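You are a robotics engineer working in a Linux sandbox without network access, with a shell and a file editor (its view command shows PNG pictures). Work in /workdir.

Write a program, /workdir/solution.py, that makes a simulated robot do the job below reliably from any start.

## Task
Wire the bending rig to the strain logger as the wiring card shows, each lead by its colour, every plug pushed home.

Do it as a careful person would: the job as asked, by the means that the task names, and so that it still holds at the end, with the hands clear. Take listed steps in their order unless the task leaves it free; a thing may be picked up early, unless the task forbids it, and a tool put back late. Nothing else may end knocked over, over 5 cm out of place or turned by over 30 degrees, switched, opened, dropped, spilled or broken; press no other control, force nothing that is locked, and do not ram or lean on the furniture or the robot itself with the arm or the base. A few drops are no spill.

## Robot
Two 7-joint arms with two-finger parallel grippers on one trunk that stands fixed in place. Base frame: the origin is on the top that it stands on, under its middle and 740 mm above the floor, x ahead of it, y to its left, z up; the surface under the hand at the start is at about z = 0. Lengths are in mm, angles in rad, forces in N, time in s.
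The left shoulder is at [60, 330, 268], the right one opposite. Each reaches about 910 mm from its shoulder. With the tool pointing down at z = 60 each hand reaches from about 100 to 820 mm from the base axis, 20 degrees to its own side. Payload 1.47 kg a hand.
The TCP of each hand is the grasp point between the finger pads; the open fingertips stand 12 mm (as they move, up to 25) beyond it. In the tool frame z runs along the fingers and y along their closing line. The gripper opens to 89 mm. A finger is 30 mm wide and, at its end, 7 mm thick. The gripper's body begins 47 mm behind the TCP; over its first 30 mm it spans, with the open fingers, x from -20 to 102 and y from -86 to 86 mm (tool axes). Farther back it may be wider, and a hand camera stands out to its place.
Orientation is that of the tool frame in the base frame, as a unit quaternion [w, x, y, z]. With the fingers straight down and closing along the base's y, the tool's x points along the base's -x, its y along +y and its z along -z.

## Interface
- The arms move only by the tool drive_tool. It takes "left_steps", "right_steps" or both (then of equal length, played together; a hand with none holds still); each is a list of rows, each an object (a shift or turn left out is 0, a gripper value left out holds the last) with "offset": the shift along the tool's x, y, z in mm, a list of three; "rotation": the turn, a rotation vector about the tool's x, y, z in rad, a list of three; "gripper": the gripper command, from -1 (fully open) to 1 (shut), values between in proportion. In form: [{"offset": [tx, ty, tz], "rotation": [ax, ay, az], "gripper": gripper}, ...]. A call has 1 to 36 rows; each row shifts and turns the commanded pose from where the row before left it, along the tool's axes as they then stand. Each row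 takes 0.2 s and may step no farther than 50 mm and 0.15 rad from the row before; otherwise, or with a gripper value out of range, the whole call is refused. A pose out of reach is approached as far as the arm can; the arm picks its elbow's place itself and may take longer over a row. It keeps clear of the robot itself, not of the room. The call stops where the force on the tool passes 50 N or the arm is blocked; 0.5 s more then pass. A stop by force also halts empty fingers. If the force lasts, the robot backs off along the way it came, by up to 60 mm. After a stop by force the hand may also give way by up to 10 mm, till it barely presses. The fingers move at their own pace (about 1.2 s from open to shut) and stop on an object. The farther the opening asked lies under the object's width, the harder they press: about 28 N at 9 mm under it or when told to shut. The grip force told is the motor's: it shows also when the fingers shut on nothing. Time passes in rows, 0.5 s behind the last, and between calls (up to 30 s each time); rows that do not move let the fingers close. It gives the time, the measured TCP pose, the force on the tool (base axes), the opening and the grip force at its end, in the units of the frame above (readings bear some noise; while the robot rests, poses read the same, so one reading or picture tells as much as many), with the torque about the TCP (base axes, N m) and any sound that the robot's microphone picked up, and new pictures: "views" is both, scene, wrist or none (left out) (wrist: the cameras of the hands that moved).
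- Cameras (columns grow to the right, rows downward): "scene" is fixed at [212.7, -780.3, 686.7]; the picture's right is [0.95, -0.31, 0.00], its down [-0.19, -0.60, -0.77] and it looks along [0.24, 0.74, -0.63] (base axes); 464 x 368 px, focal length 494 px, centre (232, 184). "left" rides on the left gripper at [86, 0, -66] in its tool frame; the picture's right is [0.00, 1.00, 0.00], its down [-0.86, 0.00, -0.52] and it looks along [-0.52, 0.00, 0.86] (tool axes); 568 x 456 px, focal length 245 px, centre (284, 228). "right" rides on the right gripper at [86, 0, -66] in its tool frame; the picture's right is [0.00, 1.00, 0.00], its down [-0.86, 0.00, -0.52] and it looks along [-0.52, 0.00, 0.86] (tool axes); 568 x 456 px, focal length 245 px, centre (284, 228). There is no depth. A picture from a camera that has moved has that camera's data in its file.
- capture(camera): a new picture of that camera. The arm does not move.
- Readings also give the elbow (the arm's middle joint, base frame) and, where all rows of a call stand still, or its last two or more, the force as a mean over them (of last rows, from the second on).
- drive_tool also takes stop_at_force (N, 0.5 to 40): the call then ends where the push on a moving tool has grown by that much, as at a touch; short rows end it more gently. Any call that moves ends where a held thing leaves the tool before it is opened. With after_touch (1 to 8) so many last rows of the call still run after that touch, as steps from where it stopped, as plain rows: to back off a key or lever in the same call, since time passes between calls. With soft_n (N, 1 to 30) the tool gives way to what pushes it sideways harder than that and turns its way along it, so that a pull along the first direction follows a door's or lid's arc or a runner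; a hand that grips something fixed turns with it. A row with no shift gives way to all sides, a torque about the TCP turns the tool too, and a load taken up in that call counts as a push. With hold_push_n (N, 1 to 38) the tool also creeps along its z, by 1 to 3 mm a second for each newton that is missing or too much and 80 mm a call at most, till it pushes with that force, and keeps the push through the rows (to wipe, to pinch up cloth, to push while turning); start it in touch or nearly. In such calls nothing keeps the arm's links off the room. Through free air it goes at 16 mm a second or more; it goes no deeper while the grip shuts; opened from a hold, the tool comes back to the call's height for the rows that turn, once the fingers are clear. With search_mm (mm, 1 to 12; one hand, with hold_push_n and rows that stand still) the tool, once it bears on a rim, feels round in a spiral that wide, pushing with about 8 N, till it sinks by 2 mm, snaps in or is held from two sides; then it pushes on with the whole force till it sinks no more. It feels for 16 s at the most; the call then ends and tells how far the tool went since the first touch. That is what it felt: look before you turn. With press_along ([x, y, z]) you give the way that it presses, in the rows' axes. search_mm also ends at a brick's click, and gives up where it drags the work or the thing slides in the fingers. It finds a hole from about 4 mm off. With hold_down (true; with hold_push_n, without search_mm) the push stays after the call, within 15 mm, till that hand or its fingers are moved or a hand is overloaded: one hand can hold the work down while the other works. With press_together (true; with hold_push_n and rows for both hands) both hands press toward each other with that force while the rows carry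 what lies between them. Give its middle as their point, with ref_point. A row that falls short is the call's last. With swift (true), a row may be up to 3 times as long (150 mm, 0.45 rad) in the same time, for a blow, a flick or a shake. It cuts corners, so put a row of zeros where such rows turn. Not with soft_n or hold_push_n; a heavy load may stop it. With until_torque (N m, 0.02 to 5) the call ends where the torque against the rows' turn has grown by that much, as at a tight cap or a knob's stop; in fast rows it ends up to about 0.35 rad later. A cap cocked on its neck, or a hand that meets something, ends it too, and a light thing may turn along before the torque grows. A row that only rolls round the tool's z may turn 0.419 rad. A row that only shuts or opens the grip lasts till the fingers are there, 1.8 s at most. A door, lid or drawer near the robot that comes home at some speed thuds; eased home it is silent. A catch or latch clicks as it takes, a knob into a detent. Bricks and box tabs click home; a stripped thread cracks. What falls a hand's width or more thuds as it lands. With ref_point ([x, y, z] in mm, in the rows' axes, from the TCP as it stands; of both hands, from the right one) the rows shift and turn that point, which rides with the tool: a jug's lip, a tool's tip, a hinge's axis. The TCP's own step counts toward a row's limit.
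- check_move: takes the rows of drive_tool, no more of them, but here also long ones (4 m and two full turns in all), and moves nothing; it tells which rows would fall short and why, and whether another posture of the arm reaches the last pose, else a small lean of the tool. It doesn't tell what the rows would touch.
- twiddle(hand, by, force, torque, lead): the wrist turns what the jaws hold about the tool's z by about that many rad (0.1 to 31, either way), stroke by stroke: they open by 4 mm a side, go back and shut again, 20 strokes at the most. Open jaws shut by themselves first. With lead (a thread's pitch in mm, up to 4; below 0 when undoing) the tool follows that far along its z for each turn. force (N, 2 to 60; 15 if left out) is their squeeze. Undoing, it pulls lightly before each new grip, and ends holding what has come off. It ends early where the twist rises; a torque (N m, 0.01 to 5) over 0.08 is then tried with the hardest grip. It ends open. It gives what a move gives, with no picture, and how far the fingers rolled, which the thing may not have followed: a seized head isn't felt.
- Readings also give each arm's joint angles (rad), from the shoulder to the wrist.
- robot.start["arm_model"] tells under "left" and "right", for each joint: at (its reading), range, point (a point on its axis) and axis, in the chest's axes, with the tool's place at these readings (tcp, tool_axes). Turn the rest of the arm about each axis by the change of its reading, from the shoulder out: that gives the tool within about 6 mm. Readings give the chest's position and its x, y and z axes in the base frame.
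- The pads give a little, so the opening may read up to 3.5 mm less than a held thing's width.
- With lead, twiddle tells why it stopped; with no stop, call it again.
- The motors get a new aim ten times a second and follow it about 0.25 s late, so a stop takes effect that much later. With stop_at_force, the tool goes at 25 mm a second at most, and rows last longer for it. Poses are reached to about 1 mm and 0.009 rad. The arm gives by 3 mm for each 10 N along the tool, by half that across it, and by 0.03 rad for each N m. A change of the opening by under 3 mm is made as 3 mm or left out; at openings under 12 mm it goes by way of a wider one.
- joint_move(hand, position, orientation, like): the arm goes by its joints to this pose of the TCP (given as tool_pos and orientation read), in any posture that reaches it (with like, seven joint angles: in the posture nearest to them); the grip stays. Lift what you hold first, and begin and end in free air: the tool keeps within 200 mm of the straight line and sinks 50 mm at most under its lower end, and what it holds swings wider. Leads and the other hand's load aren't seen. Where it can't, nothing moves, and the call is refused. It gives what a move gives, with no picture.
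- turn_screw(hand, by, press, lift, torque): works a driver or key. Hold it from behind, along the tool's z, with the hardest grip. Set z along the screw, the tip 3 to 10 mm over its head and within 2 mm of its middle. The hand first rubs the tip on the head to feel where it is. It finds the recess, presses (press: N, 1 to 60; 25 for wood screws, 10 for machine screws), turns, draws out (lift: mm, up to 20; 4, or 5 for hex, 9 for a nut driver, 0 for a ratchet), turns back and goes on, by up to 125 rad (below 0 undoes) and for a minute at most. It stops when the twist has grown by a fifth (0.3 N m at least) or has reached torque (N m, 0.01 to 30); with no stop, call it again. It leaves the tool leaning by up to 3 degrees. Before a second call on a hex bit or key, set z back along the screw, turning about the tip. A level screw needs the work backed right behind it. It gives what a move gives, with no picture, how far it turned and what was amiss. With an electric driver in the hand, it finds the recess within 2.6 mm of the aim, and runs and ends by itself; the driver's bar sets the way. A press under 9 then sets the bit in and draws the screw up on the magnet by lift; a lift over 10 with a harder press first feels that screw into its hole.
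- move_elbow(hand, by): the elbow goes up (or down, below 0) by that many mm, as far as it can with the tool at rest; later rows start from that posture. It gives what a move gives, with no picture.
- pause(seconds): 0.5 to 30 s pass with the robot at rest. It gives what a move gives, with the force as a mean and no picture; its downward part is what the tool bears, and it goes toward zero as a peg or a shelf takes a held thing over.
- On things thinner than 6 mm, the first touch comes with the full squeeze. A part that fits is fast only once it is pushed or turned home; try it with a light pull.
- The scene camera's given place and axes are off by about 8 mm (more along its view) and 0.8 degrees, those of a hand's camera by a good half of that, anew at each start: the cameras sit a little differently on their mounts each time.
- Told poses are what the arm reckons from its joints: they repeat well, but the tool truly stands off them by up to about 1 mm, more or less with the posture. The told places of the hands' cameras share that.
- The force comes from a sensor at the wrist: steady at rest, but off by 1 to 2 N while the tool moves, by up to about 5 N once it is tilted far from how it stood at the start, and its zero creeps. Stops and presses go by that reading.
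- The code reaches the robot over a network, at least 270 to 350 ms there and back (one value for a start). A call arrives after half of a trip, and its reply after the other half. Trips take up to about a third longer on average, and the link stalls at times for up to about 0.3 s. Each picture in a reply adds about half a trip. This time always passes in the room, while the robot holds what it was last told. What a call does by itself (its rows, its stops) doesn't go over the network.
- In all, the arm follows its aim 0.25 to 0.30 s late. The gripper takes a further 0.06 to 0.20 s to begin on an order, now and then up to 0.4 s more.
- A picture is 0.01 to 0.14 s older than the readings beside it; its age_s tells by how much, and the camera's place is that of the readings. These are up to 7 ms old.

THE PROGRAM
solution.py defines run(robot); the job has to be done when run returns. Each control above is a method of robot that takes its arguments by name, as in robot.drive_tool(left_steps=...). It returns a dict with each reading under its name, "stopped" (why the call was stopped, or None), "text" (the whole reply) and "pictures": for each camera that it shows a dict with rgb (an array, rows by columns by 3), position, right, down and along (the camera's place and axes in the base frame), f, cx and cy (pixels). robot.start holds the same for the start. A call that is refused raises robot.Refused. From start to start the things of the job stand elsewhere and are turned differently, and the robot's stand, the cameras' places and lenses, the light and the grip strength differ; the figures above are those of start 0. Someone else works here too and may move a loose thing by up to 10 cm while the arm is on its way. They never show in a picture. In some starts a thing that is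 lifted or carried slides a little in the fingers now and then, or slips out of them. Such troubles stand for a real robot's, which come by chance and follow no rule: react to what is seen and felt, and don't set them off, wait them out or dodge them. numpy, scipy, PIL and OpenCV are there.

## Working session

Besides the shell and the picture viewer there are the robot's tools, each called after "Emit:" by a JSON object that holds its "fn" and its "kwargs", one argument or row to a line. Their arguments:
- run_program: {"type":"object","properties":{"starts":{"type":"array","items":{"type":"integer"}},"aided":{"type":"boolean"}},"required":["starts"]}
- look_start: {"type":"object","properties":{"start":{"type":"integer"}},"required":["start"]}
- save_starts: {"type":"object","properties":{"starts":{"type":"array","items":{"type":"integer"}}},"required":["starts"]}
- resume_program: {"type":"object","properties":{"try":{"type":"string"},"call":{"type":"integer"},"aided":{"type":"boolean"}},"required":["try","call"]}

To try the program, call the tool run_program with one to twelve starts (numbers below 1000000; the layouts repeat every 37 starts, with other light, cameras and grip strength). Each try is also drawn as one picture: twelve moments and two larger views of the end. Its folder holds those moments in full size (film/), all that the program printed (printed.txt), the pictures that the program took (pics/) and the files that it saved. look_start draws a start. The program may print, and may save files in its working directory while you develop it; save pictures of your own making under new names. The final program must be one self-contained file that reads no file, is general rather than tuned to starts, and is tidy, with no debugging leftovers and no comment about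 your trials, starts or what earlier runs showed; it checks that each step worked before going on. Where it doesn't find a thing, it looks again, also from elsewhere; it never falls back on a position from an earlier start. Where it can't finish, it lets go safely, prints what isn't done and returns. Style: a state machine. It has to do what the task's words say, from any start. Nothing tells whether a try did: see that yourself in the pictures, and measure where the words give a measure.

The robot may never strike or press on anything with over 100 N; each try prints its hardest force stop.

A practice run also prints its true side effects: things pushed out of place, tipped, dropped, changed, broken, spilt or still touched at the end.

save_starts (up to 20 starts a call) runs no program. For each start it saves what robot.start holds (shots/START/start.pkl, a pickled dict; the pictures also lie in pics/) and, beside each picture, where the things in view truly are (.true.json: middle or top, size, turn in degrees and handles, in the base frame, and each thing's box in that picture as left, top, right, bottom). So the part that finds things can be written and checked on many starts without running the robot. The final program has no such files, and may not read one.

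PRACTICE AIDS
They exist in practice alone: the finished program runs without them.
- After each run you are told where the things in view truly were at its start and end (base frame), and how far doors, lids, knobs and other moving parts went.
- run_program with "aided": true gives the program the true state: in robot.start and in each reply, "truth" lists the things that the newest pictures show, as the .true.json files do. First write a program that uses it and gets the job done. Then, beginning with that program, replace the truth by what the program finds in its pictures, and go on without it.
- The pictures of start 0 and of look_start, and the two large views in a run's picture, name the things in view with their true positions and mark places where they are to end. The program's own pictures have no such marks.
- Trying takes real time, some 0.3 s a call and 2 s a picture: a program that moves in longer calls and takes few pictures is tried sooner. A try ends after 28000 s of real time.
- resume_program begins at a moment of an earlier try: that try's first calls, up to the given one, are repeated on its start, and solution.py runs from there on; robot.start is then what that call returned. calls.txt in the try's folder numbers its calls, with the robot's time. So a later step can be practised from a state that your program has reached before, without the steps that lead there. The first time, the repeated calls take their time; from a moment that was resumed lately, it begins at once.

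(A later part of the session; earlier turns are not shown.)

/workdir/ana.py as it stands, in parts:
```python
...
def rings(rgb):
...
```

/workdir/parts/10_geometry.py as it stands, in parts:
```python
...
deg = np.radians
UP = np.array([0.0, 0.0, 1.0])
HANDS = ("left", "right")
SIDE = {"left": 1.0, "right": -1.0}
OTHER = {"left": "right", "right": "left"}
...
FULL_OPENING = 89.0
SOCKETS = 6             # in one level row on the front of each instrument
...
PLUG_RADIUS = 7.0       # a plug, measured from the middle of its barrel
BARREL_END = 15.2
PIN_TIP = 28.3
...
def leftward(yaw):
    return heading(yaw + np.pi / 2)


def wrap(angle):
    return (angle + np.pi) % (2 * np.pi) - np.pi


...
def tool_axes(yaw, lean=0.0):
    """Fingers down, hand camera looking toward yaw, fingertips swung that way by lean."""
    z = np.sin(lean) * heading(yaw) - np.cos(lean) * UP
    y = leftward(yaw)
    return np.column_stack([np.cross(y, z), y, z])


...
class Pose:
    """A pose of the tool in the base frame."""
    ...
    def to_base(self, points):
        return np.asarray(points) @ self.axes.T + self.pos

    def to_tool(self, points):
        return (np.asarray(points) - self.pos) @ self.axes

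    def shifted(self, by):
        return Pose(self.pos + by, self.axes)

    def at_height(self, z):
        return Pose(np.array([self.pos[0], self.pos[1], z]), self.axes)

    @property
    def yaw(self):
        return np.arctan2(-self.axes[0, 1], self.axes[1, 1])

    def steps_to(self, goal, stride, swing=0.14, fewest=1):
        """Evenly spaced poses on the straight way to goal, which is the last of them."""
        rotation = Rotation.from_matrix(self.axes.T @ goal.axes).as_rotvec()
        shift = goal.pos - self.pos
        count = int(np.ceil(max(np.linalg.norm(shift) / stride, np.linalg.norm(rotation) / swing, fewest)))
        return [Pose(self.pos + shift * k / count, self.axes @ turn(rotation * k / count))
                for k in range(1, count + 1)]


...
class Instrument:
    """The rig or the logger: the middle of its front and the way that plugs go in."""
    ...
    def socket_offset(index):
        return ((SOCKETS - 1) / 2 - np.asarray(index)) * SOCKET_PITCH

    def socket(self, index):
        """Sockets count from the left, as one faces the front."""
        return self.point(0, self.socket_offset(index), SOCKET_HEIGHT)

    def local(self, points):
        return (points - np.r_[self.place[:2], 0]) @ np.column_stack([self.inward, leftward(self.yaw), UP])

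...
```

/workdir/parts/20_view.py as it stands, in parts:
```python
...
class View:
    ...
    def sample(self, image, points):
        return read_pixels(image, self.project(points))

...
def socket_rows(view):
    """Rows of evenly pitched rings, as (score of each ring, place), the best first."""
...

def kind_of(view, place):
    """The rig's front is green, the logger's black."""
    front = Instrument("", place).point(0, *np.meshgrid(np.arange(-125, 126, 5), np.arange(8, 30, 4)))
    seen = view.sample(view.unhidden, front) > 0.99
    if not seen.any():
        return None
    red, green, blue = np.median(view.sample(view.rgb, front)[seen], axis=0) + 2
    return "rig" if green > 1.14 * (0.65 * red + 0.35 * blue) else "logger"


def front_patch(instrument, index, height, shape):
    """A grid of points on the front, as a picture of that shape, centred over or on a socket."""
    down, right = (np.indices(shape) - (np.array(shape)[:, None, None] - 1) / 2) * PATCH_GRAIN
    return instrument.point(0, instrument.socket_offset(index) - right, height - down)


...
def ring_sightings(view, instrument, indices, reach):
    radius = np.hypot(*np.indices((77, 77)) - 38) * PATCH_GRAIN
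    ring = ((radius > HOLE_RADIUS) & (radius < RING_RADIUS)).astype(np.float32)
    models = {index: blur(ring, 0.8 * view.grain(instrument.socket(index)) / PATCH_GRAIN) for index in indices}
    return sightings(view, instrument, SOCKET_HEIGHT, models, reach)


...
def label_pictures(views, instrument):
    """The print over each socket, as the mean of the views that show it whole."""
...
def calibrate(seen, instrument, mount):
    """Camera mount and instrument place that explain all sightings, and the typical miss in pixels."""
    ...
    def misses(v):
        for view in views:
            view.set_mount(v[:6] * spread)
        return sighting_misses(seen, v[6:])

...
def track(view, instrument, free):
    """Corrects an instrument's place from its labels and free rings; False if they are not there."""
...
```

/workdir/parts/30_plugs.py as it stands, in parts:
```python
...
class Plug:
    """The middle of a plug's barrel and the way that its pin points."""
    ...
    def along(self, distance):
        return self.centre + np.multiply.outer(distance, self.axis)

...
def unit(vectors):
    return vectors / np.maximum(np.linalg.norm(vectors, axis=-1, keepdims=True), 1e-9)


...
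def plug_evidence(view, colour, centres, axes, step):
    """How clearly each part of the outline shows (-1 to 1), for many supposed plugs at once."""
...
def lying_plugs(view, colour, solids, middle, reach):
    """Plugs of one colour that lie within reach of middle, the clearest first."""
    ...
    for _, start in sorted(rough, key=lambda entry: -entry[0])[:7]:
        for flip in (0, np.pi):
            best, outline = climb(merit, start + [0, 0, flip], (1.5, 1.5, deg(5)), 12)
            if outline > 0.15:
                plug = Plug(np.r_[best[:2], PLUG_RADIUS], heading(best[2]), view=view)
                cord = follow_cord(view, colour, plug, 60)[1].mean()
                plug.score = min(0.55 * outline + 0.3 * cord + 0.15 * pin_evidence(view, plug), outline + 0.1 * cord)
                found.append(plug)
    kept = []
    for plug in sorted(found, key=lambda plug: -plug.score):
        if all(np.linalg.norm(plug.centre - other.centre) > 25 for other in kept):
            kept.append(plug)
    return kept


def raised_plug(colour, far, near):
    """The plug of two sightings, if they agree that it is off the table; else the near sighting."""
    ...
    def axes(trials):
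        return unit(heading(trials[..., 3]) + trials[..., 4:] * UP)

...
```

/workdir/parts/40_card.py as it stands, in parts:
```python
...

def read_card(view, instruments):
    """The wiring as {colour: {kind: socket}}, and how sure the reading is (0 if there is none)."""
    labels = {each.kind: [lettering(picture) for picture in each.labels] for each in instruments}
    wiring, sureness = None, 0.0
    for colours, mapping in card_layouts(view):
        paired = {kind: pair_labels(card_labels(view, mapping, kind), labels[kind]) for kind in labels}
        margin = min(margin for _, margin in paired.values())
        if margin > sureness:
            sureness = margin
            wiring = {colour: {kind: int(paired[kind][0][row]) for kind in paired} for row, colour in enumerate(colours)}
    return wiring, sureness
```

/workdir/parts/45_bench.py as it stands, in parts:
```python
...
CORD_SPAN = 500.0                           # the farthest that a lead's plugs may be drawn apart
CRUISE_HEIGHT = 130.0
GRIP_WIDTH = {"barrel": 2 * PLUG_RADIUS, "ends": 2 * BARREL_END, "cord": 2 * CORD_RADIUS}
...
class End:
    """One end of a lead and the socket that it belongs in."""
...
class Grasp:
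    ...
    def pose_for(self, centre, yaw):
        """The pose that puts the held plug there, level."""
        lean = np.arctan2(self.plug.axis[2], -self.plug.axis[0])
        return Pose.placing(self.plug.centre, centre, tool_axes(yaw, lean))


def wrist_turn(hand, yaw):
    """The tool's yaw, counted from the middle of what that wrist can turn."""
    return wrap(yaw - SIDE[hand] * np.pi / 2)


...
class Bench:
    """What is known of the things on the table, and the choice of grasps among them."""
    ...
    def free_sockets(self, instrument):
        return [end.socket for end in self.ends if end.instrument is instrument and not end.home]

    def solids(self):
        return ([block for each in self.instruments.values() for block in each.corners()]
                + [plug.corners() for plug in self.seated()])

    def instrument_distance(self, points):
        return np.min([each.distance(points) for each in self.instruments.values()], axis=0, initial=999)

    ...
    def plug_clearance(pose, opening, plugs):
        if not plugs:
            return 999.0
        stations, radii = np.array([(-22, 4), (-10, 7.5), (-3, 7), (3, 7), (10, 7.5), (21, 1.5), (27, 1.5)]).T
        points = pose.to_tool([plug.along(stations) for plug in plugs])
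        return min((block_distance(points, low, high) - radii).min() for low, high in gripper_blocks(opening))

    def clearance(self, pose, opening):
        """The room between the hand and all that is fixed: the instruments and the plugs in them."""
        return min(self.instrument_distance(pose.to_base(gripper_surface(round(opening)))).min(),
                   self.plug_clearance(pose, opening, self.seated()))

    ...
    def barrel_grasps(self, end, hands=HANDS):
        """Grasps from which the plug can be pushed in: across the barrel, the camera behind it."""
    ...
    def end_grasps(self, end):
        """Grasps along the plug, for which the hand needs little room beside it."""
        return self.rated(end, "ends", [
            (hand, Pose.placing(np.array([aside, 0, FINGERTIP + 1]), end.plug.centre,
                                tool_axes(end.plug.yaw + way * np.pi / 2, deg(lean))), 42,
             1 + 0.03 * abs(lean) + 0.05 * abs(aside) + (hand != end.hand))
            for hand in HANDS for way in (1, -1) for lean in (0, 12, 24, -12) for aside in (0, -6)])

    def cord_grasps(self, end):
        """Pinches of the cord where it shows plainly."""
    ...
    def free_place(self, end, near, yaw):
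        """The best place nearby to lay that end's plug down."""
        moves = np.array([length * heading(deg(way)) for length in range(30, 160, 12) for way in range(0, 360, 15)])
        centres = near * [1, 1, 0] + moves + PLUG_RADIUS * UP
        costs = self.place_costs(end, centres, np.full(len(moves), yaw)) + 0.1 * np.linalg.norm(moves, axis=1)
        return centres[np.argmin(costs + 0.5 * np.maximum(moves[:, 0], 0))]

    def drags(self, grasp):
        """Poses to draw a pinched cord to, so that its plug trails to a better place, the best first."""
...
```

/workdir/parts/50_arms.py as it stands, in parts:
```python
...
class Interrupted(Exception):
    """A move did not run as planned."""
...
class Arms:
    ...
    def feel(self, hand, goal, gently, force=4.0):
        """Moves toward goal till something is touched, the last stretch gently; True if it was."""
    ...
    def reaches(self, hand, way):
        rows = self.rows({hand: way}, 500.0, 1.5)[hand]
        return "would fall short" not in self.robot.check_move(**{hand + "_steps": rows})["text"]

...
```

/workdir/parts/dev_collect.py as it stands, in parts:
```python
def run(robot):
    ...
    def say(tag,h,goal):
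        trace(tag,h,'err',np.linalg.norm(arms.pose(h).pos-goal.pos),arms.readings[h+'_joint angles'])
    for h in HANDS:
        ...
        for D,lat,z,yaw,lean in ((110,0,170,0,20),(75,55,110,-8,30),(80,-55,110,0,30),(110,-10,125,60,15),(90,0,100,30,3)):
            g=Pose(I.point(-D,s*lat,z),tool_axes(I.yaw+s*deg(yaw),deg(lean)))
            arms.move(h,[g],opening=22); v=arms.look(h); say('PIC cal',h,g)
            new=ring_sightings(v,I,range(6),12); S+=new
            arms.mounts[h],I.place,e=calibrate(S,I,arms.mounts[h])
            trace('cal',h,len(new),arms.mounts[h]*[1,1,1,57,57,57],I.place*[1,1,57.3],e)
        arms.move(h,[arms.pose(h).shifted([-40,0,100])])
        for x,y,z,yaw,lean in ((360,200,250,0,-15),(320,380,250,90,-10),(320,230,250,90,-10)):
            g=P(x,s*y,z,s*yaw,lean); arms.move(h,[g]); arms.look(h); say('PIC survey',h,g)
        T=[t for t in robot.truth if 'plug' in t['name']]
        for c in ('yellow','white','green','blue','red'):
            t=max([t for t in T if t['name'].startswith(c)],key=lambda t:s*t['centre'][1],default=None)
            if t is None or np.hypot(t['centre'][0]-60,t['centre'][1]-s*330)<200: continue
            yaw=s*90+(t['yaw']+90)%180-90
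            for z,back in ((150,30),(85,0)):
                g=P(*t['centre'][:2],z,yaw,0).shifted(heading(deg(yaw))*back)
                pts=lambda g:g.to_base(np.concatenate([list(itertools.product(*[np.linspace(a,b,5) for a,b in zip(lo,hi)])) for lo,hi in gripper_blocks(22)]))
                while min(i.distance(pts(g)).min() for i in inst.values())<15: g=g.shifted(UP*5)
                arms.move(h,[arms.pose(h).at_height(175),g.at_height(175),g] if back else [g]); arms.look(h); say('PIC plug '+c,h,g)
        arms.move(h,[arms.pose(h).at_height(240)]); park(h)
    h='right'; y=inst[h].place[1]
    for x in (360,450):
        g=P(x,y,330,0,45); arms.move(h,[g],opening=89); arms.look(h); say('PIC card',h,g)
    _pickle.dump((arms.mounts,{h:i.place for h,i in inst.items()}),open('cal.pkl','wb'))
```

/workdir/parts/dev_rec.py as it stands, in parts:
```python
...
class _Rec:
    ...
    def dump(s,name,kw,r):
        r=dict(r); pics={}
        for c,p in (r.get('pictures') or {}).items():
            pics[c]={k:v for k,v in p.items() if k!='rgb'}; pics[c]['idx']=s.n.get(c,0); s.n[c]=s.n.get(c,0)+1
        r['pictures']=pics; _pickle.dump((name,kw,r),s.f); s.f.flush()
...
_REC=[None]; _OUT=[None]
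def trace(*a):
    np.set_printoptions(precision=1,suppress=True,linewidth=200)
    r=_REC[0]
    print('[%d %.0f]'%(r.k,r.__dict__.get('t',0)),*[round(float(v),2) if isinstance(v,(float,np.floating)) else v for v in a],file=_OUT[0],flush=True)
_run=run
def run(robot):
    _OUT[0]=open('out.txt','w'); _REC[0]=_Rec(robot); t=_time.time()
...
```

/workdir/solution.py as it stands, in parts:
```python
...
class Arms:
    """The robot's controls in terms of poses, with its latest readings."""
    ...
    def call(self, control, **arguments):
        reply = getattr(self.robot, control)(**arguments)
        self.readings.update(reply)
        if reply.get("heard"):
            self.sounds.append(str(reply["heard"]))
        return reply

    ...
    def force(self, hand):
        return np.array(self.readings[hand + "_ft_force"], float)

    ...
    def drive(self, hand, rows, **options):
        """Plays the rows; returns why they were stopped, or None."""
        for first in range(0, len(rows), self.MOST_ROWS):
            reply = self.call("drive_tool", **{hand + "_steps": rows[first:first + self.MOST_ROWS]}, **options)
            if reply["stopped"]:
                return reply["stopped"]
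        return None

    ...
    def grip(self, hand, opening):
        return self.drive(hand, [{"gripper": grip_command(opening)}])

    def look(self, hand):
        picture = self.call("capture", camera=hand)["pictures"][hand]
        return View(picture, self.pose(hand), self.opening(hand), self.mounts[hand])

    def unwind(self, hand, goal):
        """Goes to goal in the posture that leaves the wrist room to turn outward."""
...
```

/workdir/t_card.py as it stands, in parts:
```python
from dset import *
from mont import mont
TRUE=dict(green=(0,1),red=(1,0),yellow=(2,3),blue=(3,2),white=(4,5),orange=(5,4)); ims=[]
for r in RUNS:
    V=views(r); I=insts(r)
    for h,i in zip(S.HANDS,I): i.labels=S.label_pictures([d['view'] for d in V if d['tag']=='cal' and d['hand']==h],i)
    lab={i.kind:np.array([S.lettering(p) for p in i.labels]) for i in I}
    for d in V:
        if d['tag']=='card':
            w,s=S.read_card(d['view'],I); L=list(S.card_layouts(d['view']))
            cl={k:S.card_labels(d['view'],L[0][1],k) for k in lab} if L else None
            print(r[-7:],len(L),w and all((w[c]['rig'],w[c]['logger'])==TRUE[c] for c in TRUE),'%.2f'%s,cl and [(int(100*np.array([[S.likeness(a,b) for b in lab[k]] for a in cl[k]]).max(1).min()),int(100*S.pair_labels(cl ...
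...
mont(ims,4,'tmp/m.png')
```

```bash
cd /workdir && cat > parts/60_job.py <<'E'


# ---------------------------------------------------------------- the job

# Viewpoints of a hand: x, y toward its own side, z, yaw toward its own side and lean in degrees.
SEARCH_POINTS = ((300, 180, 220, 0, 25), (250, 140, 260, 0, 30), (340, 280, 240, 5, 25), (380, 120, 240, 0, 30))
SURVEY_POINTS = ((370, 200, 285, 0, -15), (320, 380, 250, 90, -10), (320, 200, 250, 80, -10), (300, 160, 230, 0, 8))
# The same, but x and y count from the middle of the instrument's front.
CALIBRATION_POINTS = ((-110, 0, 170, 0, 20), (-75, 55, 110, -8, 30), (-80, -55, 110, 0, 30), (-110, -10, 125, 60, 15),
                      (-90, -100, 125, 45, 10), (-90, 0, 100, 30, 3), (-70, 20, 110, 0, 4))

MOST_SETBACKS = 12      # for each lead
MOST_INTERRUPTIONS = 20


class State(Enum):
    FIND_INSTRUMENTS = auto()
    READ_CARD = auto()
    SURVEY = auto()
    CHOOSE = auto()
    SHIFT = auto()
    PICK = auto()
    CARRY = auto()
    INSERT = auto()
    PUT_DOWN = auto()
    INSPECT = auto()
    FINISH = auto()


def viewpoint(hand, x, y, z, yaw, lean, instrument=None):
    side = SIDE[hand]
    if instrument is None:
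        return Pose(np.array([x, side * y, z], float), tool_axes(side * deg(yaw), deg(lean)))
    return Pose(instrument.point(x, side * y, z), tool_axes(instrument.yaw + side * deg(yaw), deg(lean)))


class Job:
    """Each state is the method of its name, which returns the next state."""

    def __init__(self, robot):
        self.robot = robot
        self.arms = Arms(robot)
        self.bench = Bench()
        self.chosen = []
        self.held = {}
        self.setbacks = Counter()
        self.misses = Counter()
        self.shifts = Counter()
        self.phantoms = []

    def run(self):
        state, interruptions = State.FIND_INSTRUMENTS, 0
        while state and interruptions <= MOST_INTERRUPTIONS + 3:
            trace('STATE', state.name)
            try:
                state = getattr(self, state.name.lower())()
            except (Interrupted, self.robot.Refused):
                interruptions += 1
                if self.held:
                    state = State.PUT_DOWN
                elif interruptions > MOST_INTERRUPTIONS:
                    state = State.FINISH
                elif self.bench.ends:
                    state = State.SURVEY
        self.report()

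    # ------------------------------------------------------------ getting about

    def route(self, hand, goal):
        """Up, across and down to goal, as high as it takes to pass over what stands between."""
        start = self.arms.pose(hand)
        opening, margin = (14, 25) if hand in self.held else (30, 12)
        yaw = SIDE[hand] * np.pi / 2 + (wrist_turn(hand, start.yaw) + wrist_turn(hand, goal.yaw)) / 2
        for floor in np.arange(CRUISE_HEIGHT, 330, 15):
            up, over = (pose.at_height(max(pose.pos[2], floor)) for pose in (start, goal))
            half = Pose((up.pos + over.pos) / 2, tool_axes(yaw, (start.lean + goal.lean) / 2))
            if all(self.bench.clearance(pose, opening) > margin
                   for pose in [up, *up.steps_to(half, 20), *half.steps_to(over, 20)]):
                break
        return [up, half, over, goal]

    def travel(self, goals, openings=None, stride=35.0):
        self.arms.move({hand: self.route(hand, goal) for hand, goal in goals.items()}, stride, openings)

    def make_room(self, hand, poses):
        """Takes the other hand aside if it is near where this one will work."""
        other = OTHER[hand]
        needed = max(SIDE[other] * pose.pos[1] for pose in poses) + 300
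        if other not in self.held and SIDE[other] * self.arms.pose(other).pos[1] < needed:
            aside = np.clip(needed + 30, 300, 640)
            self.travel({other: viewpoint(other, 420 - 0.3 * aside, aside, 300, 20, 0)})

    def clear_above(self, pose):
        while self.bench.clearance(pose, 30) < 14:
            pose = pose.shifted(5 * UP)
        return pose

    def look_from(self, hand, pose, opening=20):
        self.make_room(hand, [pose])
        self.travel({hand: self.clear_above(pose)}, {hand: opening})
        return self.arms.look(hand)

    def let_go(self, hand, opening):
        self.held.pop(hand, None)
        self.arms.grip(hand, opening)
        self.arms.move({hand: [self.arms.pose(hand).shifted(45 * UP)]}, 15)

    # ------------------------------------------------------------ the instruments and the card

    def find_instruments(self):
        for hand in HANDS:
            if self.arms.readings[hand + "_joint angles"][6] > 0:
                self.arms.unwind(hand, viewpoint(hand, 330, 220, 320, 0, 0))
        greenness = {}
        for hand in HANDS:
            for point in SEARCH_POINTS:
                view = self.look_from(hand, viewpoint(hand, *point), FULL_OPENING)
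                places = [place for rings, place in socket_rows(view) if rings.min() > 0.2 and SIDE[hand] * place[1] > 0]
                if places:
                    self.bench.instruments[hand] = Instrument("logger", places[0])
                    greenness[hand] = front_greenness(view, places[0])
                    break
            else:
                return State.FINISH
        self.bench.instruments[max(greenness, key=greenness.get)].kind = "rig"
        for hand in HANDS:
            self.calibrate_hand(hand)
        return State.READ_CARD

    def calibrate_hand(self, hand):
        """Finds how the hand's camera sits, and where its instrument stands, from several views of the rings."""
        instrument, views, seen, miss = self.bench.instruments[hand], [], [], np.inf
        for point in CALIBRATION_POINTS:
            pose = self.clear_above(viewpoint(hand, *point, instrument))
            if self.arms.reaches(hand, self.route(hand, pose)):
                views.append(self.look_from(hand, pose))
                seen += ring_sightings(views[-1], instrument, range(SOCKETS), 12)
                if seen:
                    self.arms.mounts[hand], instrument.place, miss = calibrate(seen, instrument, self.arms.mounts[hand])
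        trace('cal', hand, len(views), len(seen), miss, self.arms.mounts[hand] * [1, 1, 1, 57, 57, 57], instrument.place * [1, 1, 57.3])
        if len(seen) < 12 or miss > 0.8:
            raise Interrupted("the sockets were not seen well")
        instrument.labels = label_pictures(views, instrument)

    def read_card(self):
        """Reads the card from one place after another till two readings agree."""
        instruments = self.bench.instruments
        hand = next(hand for hand in HANDS if instruments[hand].kind == "logger")
        x, y = min(instruments[hand].place[0] + 70, 450), SIDE[hand] * instruments[hand].place[1]
        readings = []
        for back, aside, z, lean in ((40, 0, 330, 45), (0, 0, 340, 45), (0, -70, 380, 40), (20, 70, 380, 40),
                                     (80, 0, 330, 48), (40, -200, 360, 42), (40, -300, 360, 42)):
            view = self.look_from(hand, viewpoint(hand, x - back, y + aside, z, 0, lean), FULL_OPENING)
            wiring, sureness = card_wiring(view, instruments.values())
            trace('PIC card', sureness)
            if sureness > 0.012:
                if wiring in readings:
                    self.bench.ends = [End(colour, instrument, sockets[instrument.kind], side)
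                                       for colour, sockets in wiring.items() for side, instrument in instruments.items()]
                    trace('wiring', [(e.colour[0], e.socket) for e in self.bench.ends], dev_save(self))
                    return State.SURVEY
                readings.append(wiring)
        return State.FINISH

    # ------------------------------------------------------------ finding and choosing plugs

    def open_ends(self):
        return [end for end in self.bench.ends if not end.home and self.setbacks[end.colour] < MOST_SETBACKS]

    def survey(self):
        """Looks for the loose plugs, from further places while any is missing."""
        wanted = Counter(end.colour for end in self.open_ends())
        if not wanted:
            return State.INSPECT
        self.bench.views, sighted = [], {colour: [] for colour in wanted}
        for point in SURVEY_POINTS:
            self.travel({hand: viewpoint(hand, *point) for hand in HANDS}, dict.fromkeys(HANDS, 20))
            for hand in HANDS:
                view = self.arms.look(hand)
                trace('PIC survey')
                self.bench.views.append(view)
                for colour in wanted:
                    sighted[colour] += lying_plugs(view, colour, self.bench.solids(), view.pos, 380)
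            best = {colour: self.likeliest(sighted[colour])[:count] for colour, count in wanted.items()}
            if all(len(best[colour]) == count and best[colour][-1].score > 0.64 for colour, count in wanted.items()):
                break
        for colour, plugs in best.items():
            ends = [end for end in self.open_ends() if end.colour == colour]
            for end in ends:
                end.plug = max(plugs, key=lambda plug: SIDE[end.hand] * plug.along(60)[1], default=None)
                if end.plug and len(plugs) < len(ends) and SIDE[end.hand] * end.plug.along(60)[1] < 0:
                    end.plug = None
            trace('seen', colour, [e.plug and (*e.plug.centre[:2].round().astype(int).tolist(), round(e.plug.yaw * 57.3), round(e.plug.score * 100)) for e in ends])
        return State.CHOOSE

    def likeliest(self, plugs):
        """The distinct plugs among these sightings; those count less where the fingers found none."""
        def credit(plug):
            return plug.score - 0.08 * sum(np.linalg.norm(plug.centre - spot) < 12 for spot in self.phantoms)

        return distinct(sorted((plug for plug in plugs if plug.score > 0.45), key=credit, reverse=True))

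    def choose(self):
        """Takes the lead nearest to the instruments next, as finished leads hang over that part of the table."""
        bench = self.bench
        lying = [end for end in self.open_ends() if end.plug]
        if not lying:
            return State.INSPECT
        nearness = {end: bench.instrument_distance(end.plug.centre) for end in lying}
        colour = min(lying, key=lambda end: nearness[end] + 15 * self.setbacks[end.colour]).colour
        seats = [end.seat() for end in bench.ends]
        for end in lying:
            if (end.colour != colour and nearness[end] < 90 and self.shifts[end] < 2
                    and not any(bench.plug_clearance(grasp.pose, grasp.opening, seats) > 4
                                for grasp in bench.barrel_grasps(end)) and self.plan_shift(end)):
                return State.SHIFT
        grasps = []
        for end in (end for end in lying if end.colour == colour):
            grasp = self.first_in_reach(bench.barrel_grasps(end))
            trace('choose', end.colour, end.hand, grasp and (grasp.hand, grasp.opening, round(grasp.cost, 2)), nearness[end])
            good = grasp and grasp.cost < 1.2 + 1.5 * self.shifts[end] and self.misses[end] < 2
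            if not good and self.plan_shift(end):
                return State.SHIFT
            grasps += [grasp] if grasp else []
        if not grasps:
            self.setbacks[colour] += 3
            return State.SURVEY
        apart = sum(SIDE[grasp.hand] * grasp.pose.pos[1] for grasp in grasps)
        self.chosen = grasps if apart > 280 and all(grasp.hand == grasp.end.hand for grasp in grasps) else grasps[:1]
        return State.PICK

    def hover(self, grasp):
        return self.clear_above(grasp.pose.shifted(70 * UP))

    def first_in_reach(self, grasps):
        return next((grasp for grasp in grasps[:8]
                     if self.arms.reaches(grasp.hand, [*self.route(grasp.hand, self.hover(grasp)), grasp.pose])), None)

    def plan_shift(self, end):
        """Chooses a grasp by which to move an awkward plug; after a miss, one of the other kind."""
        options = [self.first_in_reach(grasps) for grasps in (self.bench.end_grasps(end), self.bench.cord_grasps(end))]
        options = sorted(filter(None, options), key=lambda grasp: grasp.cost)
        trace('shift options', end.colour, end.hand, [(g.kind, g.hand, round(g.cost, 2)) for g in options])
        if options:
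            self.chosen = [options[self.misses[end] % len(options)]]
        return bool(options)

    # ------------------------------------------------------------ taking hold

    def approach(self):
        if len(self.chosen) == 1:
            self.make_room(self.chosen[0].hand, [self.chosen[0].pose])
        self.travel({grasp.hand: self.hover(grasp) for grasp in self.chosen},
                    {grasp.hand: grasp.opening for grasp in self.chosen})

    def look_closer(self, grasp):
        """The grasp, corrected by a look from just above; None if the plug is not there any more."""
        end, view = grasp.end, self.arms.look(grasp.hand)
        plugs = [plug for plug in lying_plugs(view, end.colour, self.bench.solids(), end.plug.centre, 50)
                 if plug.score > 0.42]
        trace('PIC close', end.colour, grasp.hand, [((p.centre - end.plug.centre)[:2], round(wrap(p.yaw - end.plug.yaw) * 57), round(p.score * 100)) for p in plugs[:2]])
        if not plugs:
            self.phantoms.append(end.plug.centre)
            return None
        near = max(plugs, key=lambda plug: plug.score - 0.004 * np.linalg.norm(plug.along(15) - end.plug.along(15)))
        end.plug = raised_plug(end.colour, end.plug, near)
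        self.bench.views.append(view)
        options = self.bench.barrel_grasps(end) if grasp.kind == "barrel" else self.bench.end_grasps(end)
        return next((option for option in options if option.hand == grasp.hand
                     and abs(wrap(option.pose.yaw - grasp.pose.yaw)) < deg(40)), None)

    def take(self, grasp):
        """Feels its way down and shuts the fingers; True if they then hold what they should."""
        arms, hand, width = self.arms, grasp.hand, GRIP_WIDTH[grasp.kind]
        arms.move({hand: [self.hover(grasp)]}, 15, {hand: grasp.opening})
        on_table = grasp.kind == "cord" or grasp.end.plug.centre[2] < 2 * PLUG_RADIUS
        touched = arms.feel(hand, grasp.pose.shifted(-4 * on_table * UP), gently=14)
        short = arms.pose(hand).pos[2] - grasp.pose.pos[2]
        trace('down', grasp.end.colour, hand, grasp.kind, 'cost', grasp.cost, 'touched', touched, 'off', arms.pose(hand).pos - grasp.pose.pos, arms.force(hand), 'z', grasp.end.plug.centre[2])
        if short < (2.5 if grasp.kind == "cord" else 7):
            for lift in (0.8 * touched, 4.0):
                arms.move({hand: [arms.pose(hand).shifted(lift * UP)]})
                gap = arms.grip(hand, width - 4 if grasp.kind == "ends" else 0)
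                trace('gap', gap, arms.force(hand), arms.pose(hand).pos[2])
                if max(width - 3, 1.2) < gap < width + 1.3:
                    pose, plug = arms.pose(hand), grasp.end.plug
                    grasp.plug = Plug(pose.to_tool(plug.centre) * [1, 0, 1], unit(plug.axis @ pose.axes * [1, 0, 1]))
                    grasp.pose, self.held[hand], self.misses[grasp.end] = pose, grasp, 0
                    return True
                if gap < width or short > 2 or grasp.kind != "barrel":
                    break
                arms.grip(hand, grasp.opening)
        self.let_go(hand, grasp.opening)
        return False

    def note_miss(self, end):
        self.misses[end] += 1
        self.setbacks[end.colour] += 1

    def shift(self):
        """Moves a plug that can't be taken by its barrel to where it can."""
        self.approach()
        grasp = self.chosen[0]
        end, hand = grasp.end, grasp.hand
        if grasp.kind == "ends":
            grasp = self.look_closer(grasp)
        if not grasp or not self.take(grasp):
            self.note_miss(end)
            return State.SURVEY
        self.shifts[end] += 1
        self.setbacks[end.colour] += self.shifts[end] > 1
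        if grasp.kind == "ends":
            move = self.bench.free_place(end, end.plug.centre, end.plug.yaw) - end.plug.centre
            goal, lift = grasp.pose.shifted(move), 18 * UP
        else:
            goal, lift = next(self.bench.drags(grasp), grasp.pose), 8 * UP
        trace('shift by', goal.pos - grasp.pose.pos, 'from', grasp.pose.pos)
        self.make_room(hand, [goal])
        self.arms.move({hand: [grasp.pose.shifted(lift)]}, 10)
        self.arms.feel(hand, goal.shifted(lift), gently=0, force=8)
        self.arms.feel(hand, self.arms.pose(hand).at_height(goal.pos[2] + 1), gently=8)
        self.let_go(hand, grasp.opening)
        return State.SURVEY

    def pick(self):
        """Takes both plugs of a lead before lifting either, so that neither is dragged about."""
        self.approach()
        for planned in self.chosen:
            grasp = self.look_closer(planned)
            if not grasp or not self.take(grasp):
                self.note_miss(planned.end)
                for hand, other in list(self.held.items()):
                    self.let_go(hand, other.opening)
                return State.SURVEY
        return State.CARRY

    # ------------------------------------------------------------ plugging in

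    def forget_lost(self):
        for hand, grasp in list(self.held.items()):
            if self.arms.opening(hand) < GRIP_WIDTH[grasp.kind] - 3:
                trace('LOST', hand, grasp.end.colour, self.arms.opening(hand))
                self.setbacks[grasp.end.colour] += 1
                self.let_go(hand, 26)

    def before_socket(self, grasp, distance):
        seat = grasp.end.seat()
        return grasp.pose_for(seat.along(BARREL_END - PIN_TIP - distance), seat.yaw)

    def carry(self):
        """Brings what is held over its socket; a second hand waits aside if the sockets are close."""
        self.forget_lost()
        if not self.held:
            return State.SURVEY
        goals = {hand: self.before_socket(grasp, 30).at_height(CRUISE_HEIGHT) for hand, grasp in self.held.items()}
        first = next(iter(goals))
        if len(goals) == 2:
            lacking = max(250 - (goals["left"].pos - goals["right"].pos)[1], 0)
            goals[OTHER[first]] = goals[OTHER[first]].shifted(-SIDE[first] * lacking * goals[OTHER[first]].axes[:, 1])
        else:
            self.make_room(first, goals.values())
        try:
            self.travel(goals, stride=20)
        except Interrupted:
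            count = len(self.held)
            self.arms.call("pause", seconds=0.5)
            self.forget_lost()
            return State.CARRY if len(self.held) < count else State.PUT_DOWN
        return State.INSERT

    def insert(self):
        arms = self.arms
        self.forget_lost()
        if not self.held:
            return State.SURVEY
        hand, grasp = next(iter(self.held.items()))
        end = grasp.end
        view = arms.look(hand)
        old = end.instrument.place
        ok = track(view, end.instrument, self.bench.free_sockets(end.instrument))
        trace('PIC held', end.colour, hand, 'track', ok, (end.instrument.place - old) * [1, 1, 57], 'hold', grasp.plug.centre, 'gap', arms.opening(hand), dev_hold(end.colour, arms.pose(hand)))
        inward = end.instrument.inward
        arms.move({hand: [self.before_socket(grasp, 14).at_height(arms.pose(hand).pos[2] - 10), self.before_socket(grasp, 10)]}, 12)
        arms.move({hand: [self.before_socket(grasp, 3).shifted(0.5 * UP)]}, 5)
        arms.heard = ""
        for push in (20, 25, 30):
            stopped = arms.drive({hand: [{}] * 3}, hold_push_n=push, search_mm=6,
                                 press_along=(inward @ arms.pose(hand).axes).tolist())
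            rel = end.instrument.local(arms.pose(hand).to_base(grasp.plug.along(PIN_TIP))) - end.instrument.local(end.instrument.socket(end.socket))
            trace('push', push, 'tip', rel, arms.force(hand), arms.heard, str(stopped)[20:110])
            if "snap" in arms.heard or rel[0] < 5:
                break
        if "snap" not in arms.heard:
            self.setbacks[end.colour] += 2
            arms.move({hand: [arms.pose(hand).shifted(-25 * inward)]}, 3)
            return State.PUT_DOWN
        end.home, end.plug = True, None
        self.let_go(hand, 28)
        return State.CARRY

    def put_down(self):
        """Lays one held plug in a free place, to be taken afresh."""
        self.forget_lost()
        if self.held:
            hand, grasp = next(iter(self.held.items()))
            try:
                if grasp.kind == "barrel":
                    yaw = SIDE[hand] * deg(70)
                    here = self.arms.pose(hand).to_base(grasp.plug.centre)
                    goal = grasp.pose_for(self.bench.free_place(grasp.end, here, yaw), yaw)
                    self.travel({hand: self.clear_above(goal.shifted(40 * UP))}, stride=20)
                    self.arms.feel(hand, goal, gently=8)
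            finally:
                self.let_go(hand, grasp.opening)
        return State.CARRY

    def inspect(self):
        for hand, instrument in self.bench.instruments.items():
            for aside in (66, -66):
                view = self.look_from(hand, viewpoint(hand, -45, aside, 140, 0, 0, instrument))
                ok = track(view, instrument, self.bench.free_sockets(instrument))
                out = []
                for end in self.bench.ends:
                    if end.instrument is instrument and instrument.socket_offset(end.socket) * aside * SIDE[hand] > 0:
                        out.append((end.colour, end.home, *np.round(seat_gap(view, end.colour, end.seat()), 2).tolist()))
                trace('PIC inspect', hand, ok, out)
        return State.FINISH

    def finish(self):
        if self.bench.instruments:
            self.travel({hand: viewpoint(hand, 300, 300, 280, 0, 0) for hand in HANDS})
        return None

    def report(self):
        if not self.bench.ends:
            print("Not done: no lead is plugged in, as the instruments or the wiring card could not be made out.")
        for end in self.bench.ends:
            if not end.home:
                print(f"Not done: the {end.colour} lead is not home in socket {end.socket + 1} of the {end.instrument.kind}.")


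def run(robot):
    Job(robot).run()
E
python3 - <<'E'
s=open('parts/20_view.py').read()
a=s.index('def kind_of'); b=s.index('def front_patch')
s=s[:a]+'''def front_greenness(view, place):
    """The rig's front is green, the logger's black."""
    front = Instrument("", place).point(0, *np.meshgrid(np.arange(-125, 126, 5), np.arange(8, 30, 4)))
    red, green, blue = np.median(view.sample(view.rgb, front), axis=(0, 1)) + 2
    return green / (0.65 * red + 0.35 * blue)


'''+s[b:]
open('parts/20_view.py','w').write(s)
s=open('parts/40_card.py').read().replace('def read_card(','def card_wiring('); open('parts/40_card.py','w').write(s)
s=open('t_card.py').read().replace('read_card(','card_wiring('); open('t_card.py','w').write(s)
s=open('parts/45_bench.py').read().replace('CRUISE_HEIGHT = 130.0','CRUISE_HEIGHT = 110.0'); open('parts/45_bench.py','w').write(s)
s=open('parts/10_geometry.py').read()
s=s.replace('''    def steps_to(''','''    @property
    def lean(self):
        return np.arcsin(-self.axes[2, 0])

    def steps_to(''',1)
open('parts/10_geometry.py','w').write(s)
s=open('parts/30_plugs.py').read()
s=s.replace('''    kept = []
    for plug in sorted(found, key=lambda plug: -plug.score):
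''','''    return distinct(sorted(found, key=lambda plug: -plug.score))


def distinct(plugs):
    kept = []
    for plug in plugs:
''')
s+='''

def seat_gap(view, colour, seat):
    """How far a plug stands out from its seat in a socket, and how clearly it shows there."""
    gaps, aside = (grid.ravel() for grid in np.meshgrid(np.arange(-3, 14, 0.25), (-1, 0, 1)))
    centres = seat.along(-gaps) + np.outer(aside, leftward(seat.yaw))
    parts = plug_evidence(view, colour, centres, np.tile(seat.axis, (len(gaps), 1)), 1.2)
    merits = parts[:, :8] @ np.array([1, 1, 1, 1, 2, 2, 1, 1]) / 10
    return gaps[merits.argmax()], merits.max()
'''
open('parts/30_plugs.py','w').write(s)
s=open('parts/dev_rec.py').read()
s=s.replace("_run=run\n",'''def dev_save(job):
    _pickle.dump((job.arms.mounts,{h:i.place for h,i in job.bench.instruments.items()}),open('cal.pkl','wb'))
def dev_hold(colour,pose):
    T=[t for t in _REC[0].truth or [] if t['name']==colour+' plug']
    if not T: return ''
    t=min(T,key=lambda t:np.linalg.norm(pose.pos-t['centre']))
    return 'TRUE %s %s'%(pose.to_tool(t['centre'])+[1.5,0,0],t['tilt'])
_run=run
''')
open('parts/dev_rec.py','w').write(s)
E
cat > build.sh <<'E'
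#!/bin/sh
# dev build: with traces and recorder
cd /workdir; cat parts/[0-9]*.py parts/dev_rec.py > solution.py; python3 -m pyflakes solution.py 2>/dev/null; python3 -c "import solution"
E
chmod +x build.sh; ./build.sh; wc -l solution.py
```

```text
1505 solution.py
```

Emit:
{"fn": "run_program", "kwargs": {
  "starts": [0,1,5,12],
  "aided": true
}}

```text
start 0: the program ran to its end; ended at 2155 s after 915 calls; force stops 0; side effects: none; picture: runs/012_start0/film.png
truly, at the start (base frame, mm): green lead middle [332.0, 32.0, 3.0]; green plug middle [333.0, 297.0, 7.0], turned 0.0 degrees; green plug middle [332.0, -233.0, 7.0], turned -1.0 degrees; red lead middle [221.0, 2.0, 3.0]; red plug middle [225.0, 267.0, 7.0], turned -1.0 degrees; red plug middle [219.0, -263.0, 7.0], turned -2.0 degrees; yellow lead middle [411.0, 5.0, 3.0]; yellow plug middle [422.0, 270.0, 7.0], turned 178.0 degrees; yellow plug middle [403.0, -260.0, 7.0], turned -2.0 degrees; blue lead middle [306.0, -39.0, 3.0]; blue plug middle [309.0, 226.0, 7.0], turned -1.0 degrees; blue plug middle [301.0, -304.0, 7.0], turned 179.0 degrees; white lead middle [372.0, -27.0, 3.0]; white plug middle [372.0, 238.0, 7.0], turned -179.0 degrees; white plug middle [371.0, -292.0, 7.0], turned -180.0 degrees; orange lead middle [261.0, -12.0, 3.0]
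truly, at the end (base frame, mm): green lead middle [317.0, 104.0, 10.0]; green plug middle [447.0, 273.0, 40.0], turned 77.0 degrees; green plug middle [351.0, -102.0, 8.0], turned -100.0 degrees; red lead middle [318.0, 83.0, 19.0]; red plug middle [443.0, 229.0, 40.0], turned -95.0 degrees; red plug middle [432.0, -62.0, 40.0], turned -90.0 degrees; yellow lead middle [318.0, 13.0, 14.0]; yellow plug middle [441.0, 185.0, 40.0], turned 87.0 degrees; yellow plug middle [303.0, -211.0, 10.0], turned 30.0 degrees; blue lead middle [262.0, 8.0, 5.0]; blue plug middle [324.0, 253.0, 7.0], turned -12.0 degrees; blue plug middle [333.0, -181.0, 7.0], turned -115.0 degrees; white lead middle [347.0, -88.0, 18.0]; white plug middle [435.0, 97.0, 40.0], turned 85.0 degrees; white plug middle [441.0, -282.0, 40.0], turned 94.0 degrees; orange lead middle [262.0, -56.0, 8.0]
Not done: the green lead is not home in socket 2 of the logger.
Not done: the yellow lead is not home in socket 4 of the logger.
Not done: the blue lead is not home in socket 4 of the rig.
Not done: the blue lead is not home in socket 3 of the logger.
Not done: the orange lead is not home in socket 6 of the rig.
Not done: the orange lead is not home in socket 5 of the logger.

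start 1: the program ran to its end; ended at 1095 s after 471 calls; force stops 1, the hardest at 58 N; side effects: none; picture: runs/012_start1/film.png
truly, at the start (base frame, mm): green lead middle [412.0, 132.0, 4.0]; green plug middle [345.0, 384.0, 7.0], turned 6.0 degrees; green plug middle [449.0, -120.0, 7.0], turned 164.0 degrees; red lead middle [170.0, -58.0, 3.0]; red plug middle [194.0, 206.0, 7.0], turned -5.0 degrees; red plug middle [146.0, -321.0, 7.0], turned -6.0 degrees; yellow lead middle [380.0, -17.0, 4.0]; yellow plug middle [386.0, 237.0, 7.0], turned 158.0 degrees; yellow plug middle [434.0, -275.0, 7.0], turned 6.0 degrees; blue lead middle [287.0, -33.0, 3.0]; blue plug middle [302.0, 232.0, 7.0], turned -4.0 degrees; blue plug middle [269.0, -297.0, 7.0], turned 176.0 degrees; white lead middle [405.0, -20.0, 3.0]; white plug middle [418.0, 240.0, 7.0], turned 7.0 degrees; white plug middle [396.0, -282.0, 7.0], turned -179.0 degrees; orange lead middle [266.0, 95.0, 3.0]
truly, at the end (base frame, mm): green lead middle [384.0, 126.0, 15.0]; green plug middle [473.0, 312.0, 40.0], turned -74.0 degrees; green plug middle [490.0, -55.0, 40.0], turned -111.0 degrees; red lead middle [396.0, 94.0, 26.0]; red plug middle [469.0, 268.0, 40.0], turned -92.0 degrees; red plug middle [489.0, -11.0, 41.0], turned -85.0 degrees; yellow lead middle [387.0, 40.0, 16.0]; yellow plug middle [468.0, 224.0, 40.0], turned 85.0 degrees; yellow plug middle [490.0, -143.0, 40.0], turned -90.0 degrees; blue lead middle [357.0, 43.0, 16.0]; blue plug middle [466.0, 181.0, 40.0], turned -91.0 degrees; blue plug middle [490.0, -99.0, 40.0], turned -93.0 degrees; white lead middle [397.0, -34.0, 18.0]; white plug middle [463.0, 137.0, 40.0], turned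 -80.0 degrees; white plug middle [490.0, -231.0, 40.0], turned 92.0 degrees; orange lead middle [384.0, -39.0, 21.0]

start 5: the program ran to its end; ended at 1040 s after 484 calls; force stops 1, the hardest at 50 N; side effects: none; picture: runs/012_start5/film.png
truly, at the start (base frame, mm): green lead middle [334.0, -13.0, 4.0]; green plug middle [336.0, 252.0, 7.0], turned -170.0 degrees; green plug middle [333.0, -278.0, 7.0], turned 2.0 degrees; red lead middle [200.0, -48.0, 3.0]; red plug middle [182.0, -312.0, 7.0], turned -5.0 degrees; yellow lead middle [329.0, -119.0, 3.0]; yellow plug middle [400.0, 136.0, 7.0], turned 164.0 degrees; yellow plug middle [260.0, -375.0, 7.0], turned -14.0 degrees; blue lead middle [297.0, -20.0, 4.0]; blue plug middle [296.0, 245.0, 7.0], turned 0.0 degrees; blue plug middle [296.0, -285.0, 7.0], turned -178.0 degrees; white lead middle [382.0, -90.0, 4.0]; white plug middle [352.0, 173.0, 7.0], turned -175.0 degrees; white plug middle [414.0, -354.0, 7.0], turned 6.0 degrees; orange lead middle [315.0, 85.0, 3.0]; orange plug middle [356.0, 347.0, 7.0], turned -7.0 degrees
truly, at the end (base frame, mm): green lead middle [333.0, 73.0, 21.0]; green plug middle [434.0, 260.0, 40.0], turned 93.0 degrees; green plug middle [441.0, -90.0, 40.0], turned 87.0 degrees; red lead middle [312.0, 88.0, 19.0]; red plug middle [435.0, 216.0, 40.0], turned -106.0 degrees; red plug middle [441.0, -46.0, 40.0], turned 69.0 degrees; yellow lead middle [332.0, -9.0, 20.0]; yellow plug middle [434.0, 172.0, 40.0], turned -89.0 degrees; yellow plug middle [439.0, -178.0, 40.0], turned -92.0 degrees; blue lead middle [323.0, -6.0, 17.0]; blue plug middle [436.0, 128.0, 40.0], turned 89.0 degrees; blue plug middle [440.0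, -134.0, 40.0], turned 92.0 degrees; white lead middle [335.0, -84.0, 14.0]; white plug middle [436.0, 84.0, 40.0], turned 90.0 degrees; white plug middle [437.0, -266.0, 40.0], turned 90.0 degrees; orange lead middle [333.0, -55.0, 16.0]
Not done: the orange lead is not home in socket 6 of the rig.

start 12: the program ran to its end; ended at 2481 s after 1044 calls; force stops 2, the hardest at 55 N; side effects: none; picture: runs/012_start12/film.png
truly, at the start (base frame, mm): green lead middle [298.0, -137.0, 3.0]; green plug middle [334.0, 125.0, 7.0], turned -8.0 degrees; green plug middle [261.0, -399.0, 7.0], turned -8.0 degrees; red lead middle [219.0, -83.0, 4.0]; red plug middle [216.0, 172.0, 7.0], turned 161.0 degrees; red plug middle [221.0, -342.0, 7.0], turned -10.0 degrees; yellow lead middle [431.0, -46.0, 3.0]; yellow plug middle [451.0, 219.0, 7.0], turned 176.0 degrees; yellow plug middle [413.0, -310.0, 7.0], turned -5.0 degrees; blue lead middle [375.0, -201.0, 4.0]; blue plug middle [423.0, 41.0, 7.0], turned 19.0 degrees; blue plug middle [307.0, -446.0, 7.0], turned -178.0 degrees; white lead middle [367.0, -83.0, 3.0]; white plug middle [386.0, 171.0, 7.0], turned 163.0 degrees; white plug middle [372.0, -335.0, 7.0], turned -23.0 degrees; orange lead middle [222.0, -30.0, 3.0]
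truly, at the end (base frame, mm): green lead middle [357.0, 39.0, 18.0]; green plug middle [459.0, 212.0, 40.0], turned -136.0 degrees; green plug middle [480.0, -133.0, 40.0], turned -104.0 degrees; red lead middle [316.0, 12.0, 20.0]; red plug middle [461.0, 169.0, 40.0], turned 65.0 degrees; red plug middle [358.0, -134.0, 11.0], turned 34.0 degrees; yellow lead middle [356.0, 4.0, 15.0]; yellow plug middle [463.0, 125.0, 40.0], turned -81.0 degrees; yellow plug middle [448.0, 36.0, 7.0], turned -38.0 degrees; blue lead middle [305.0, 4.0, 10.0]; blue plug middle [463.0, 81.0, 40.0], turned 93.0 degrees; blue plug middle [345.0, 27.0, 7.0], turned 157.0 degrees; white lead middle [359.0, -94.0, 11.0]; white plug middle [363.0, 128.0, 7.0], turned 169.0 degrees; white plug middle [432.0, -303.0, 40.0], turned 75.0 degrees; orange lead middle [316.0, -68.0, 15.0]
Not done: the red lead is not home in socket 1 of the logger.
Not done: the yellow lead is not home in socket 4 of the logger.
Not done: the blue lead is not home in socket 4 of the rig.
Not done: the blue lead is not home in socket 3 of the logger.
Not done: the white lead is not home in socket 5 of the rig.
Not done: the orange lead is not home in socket 5 of the logger.
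```

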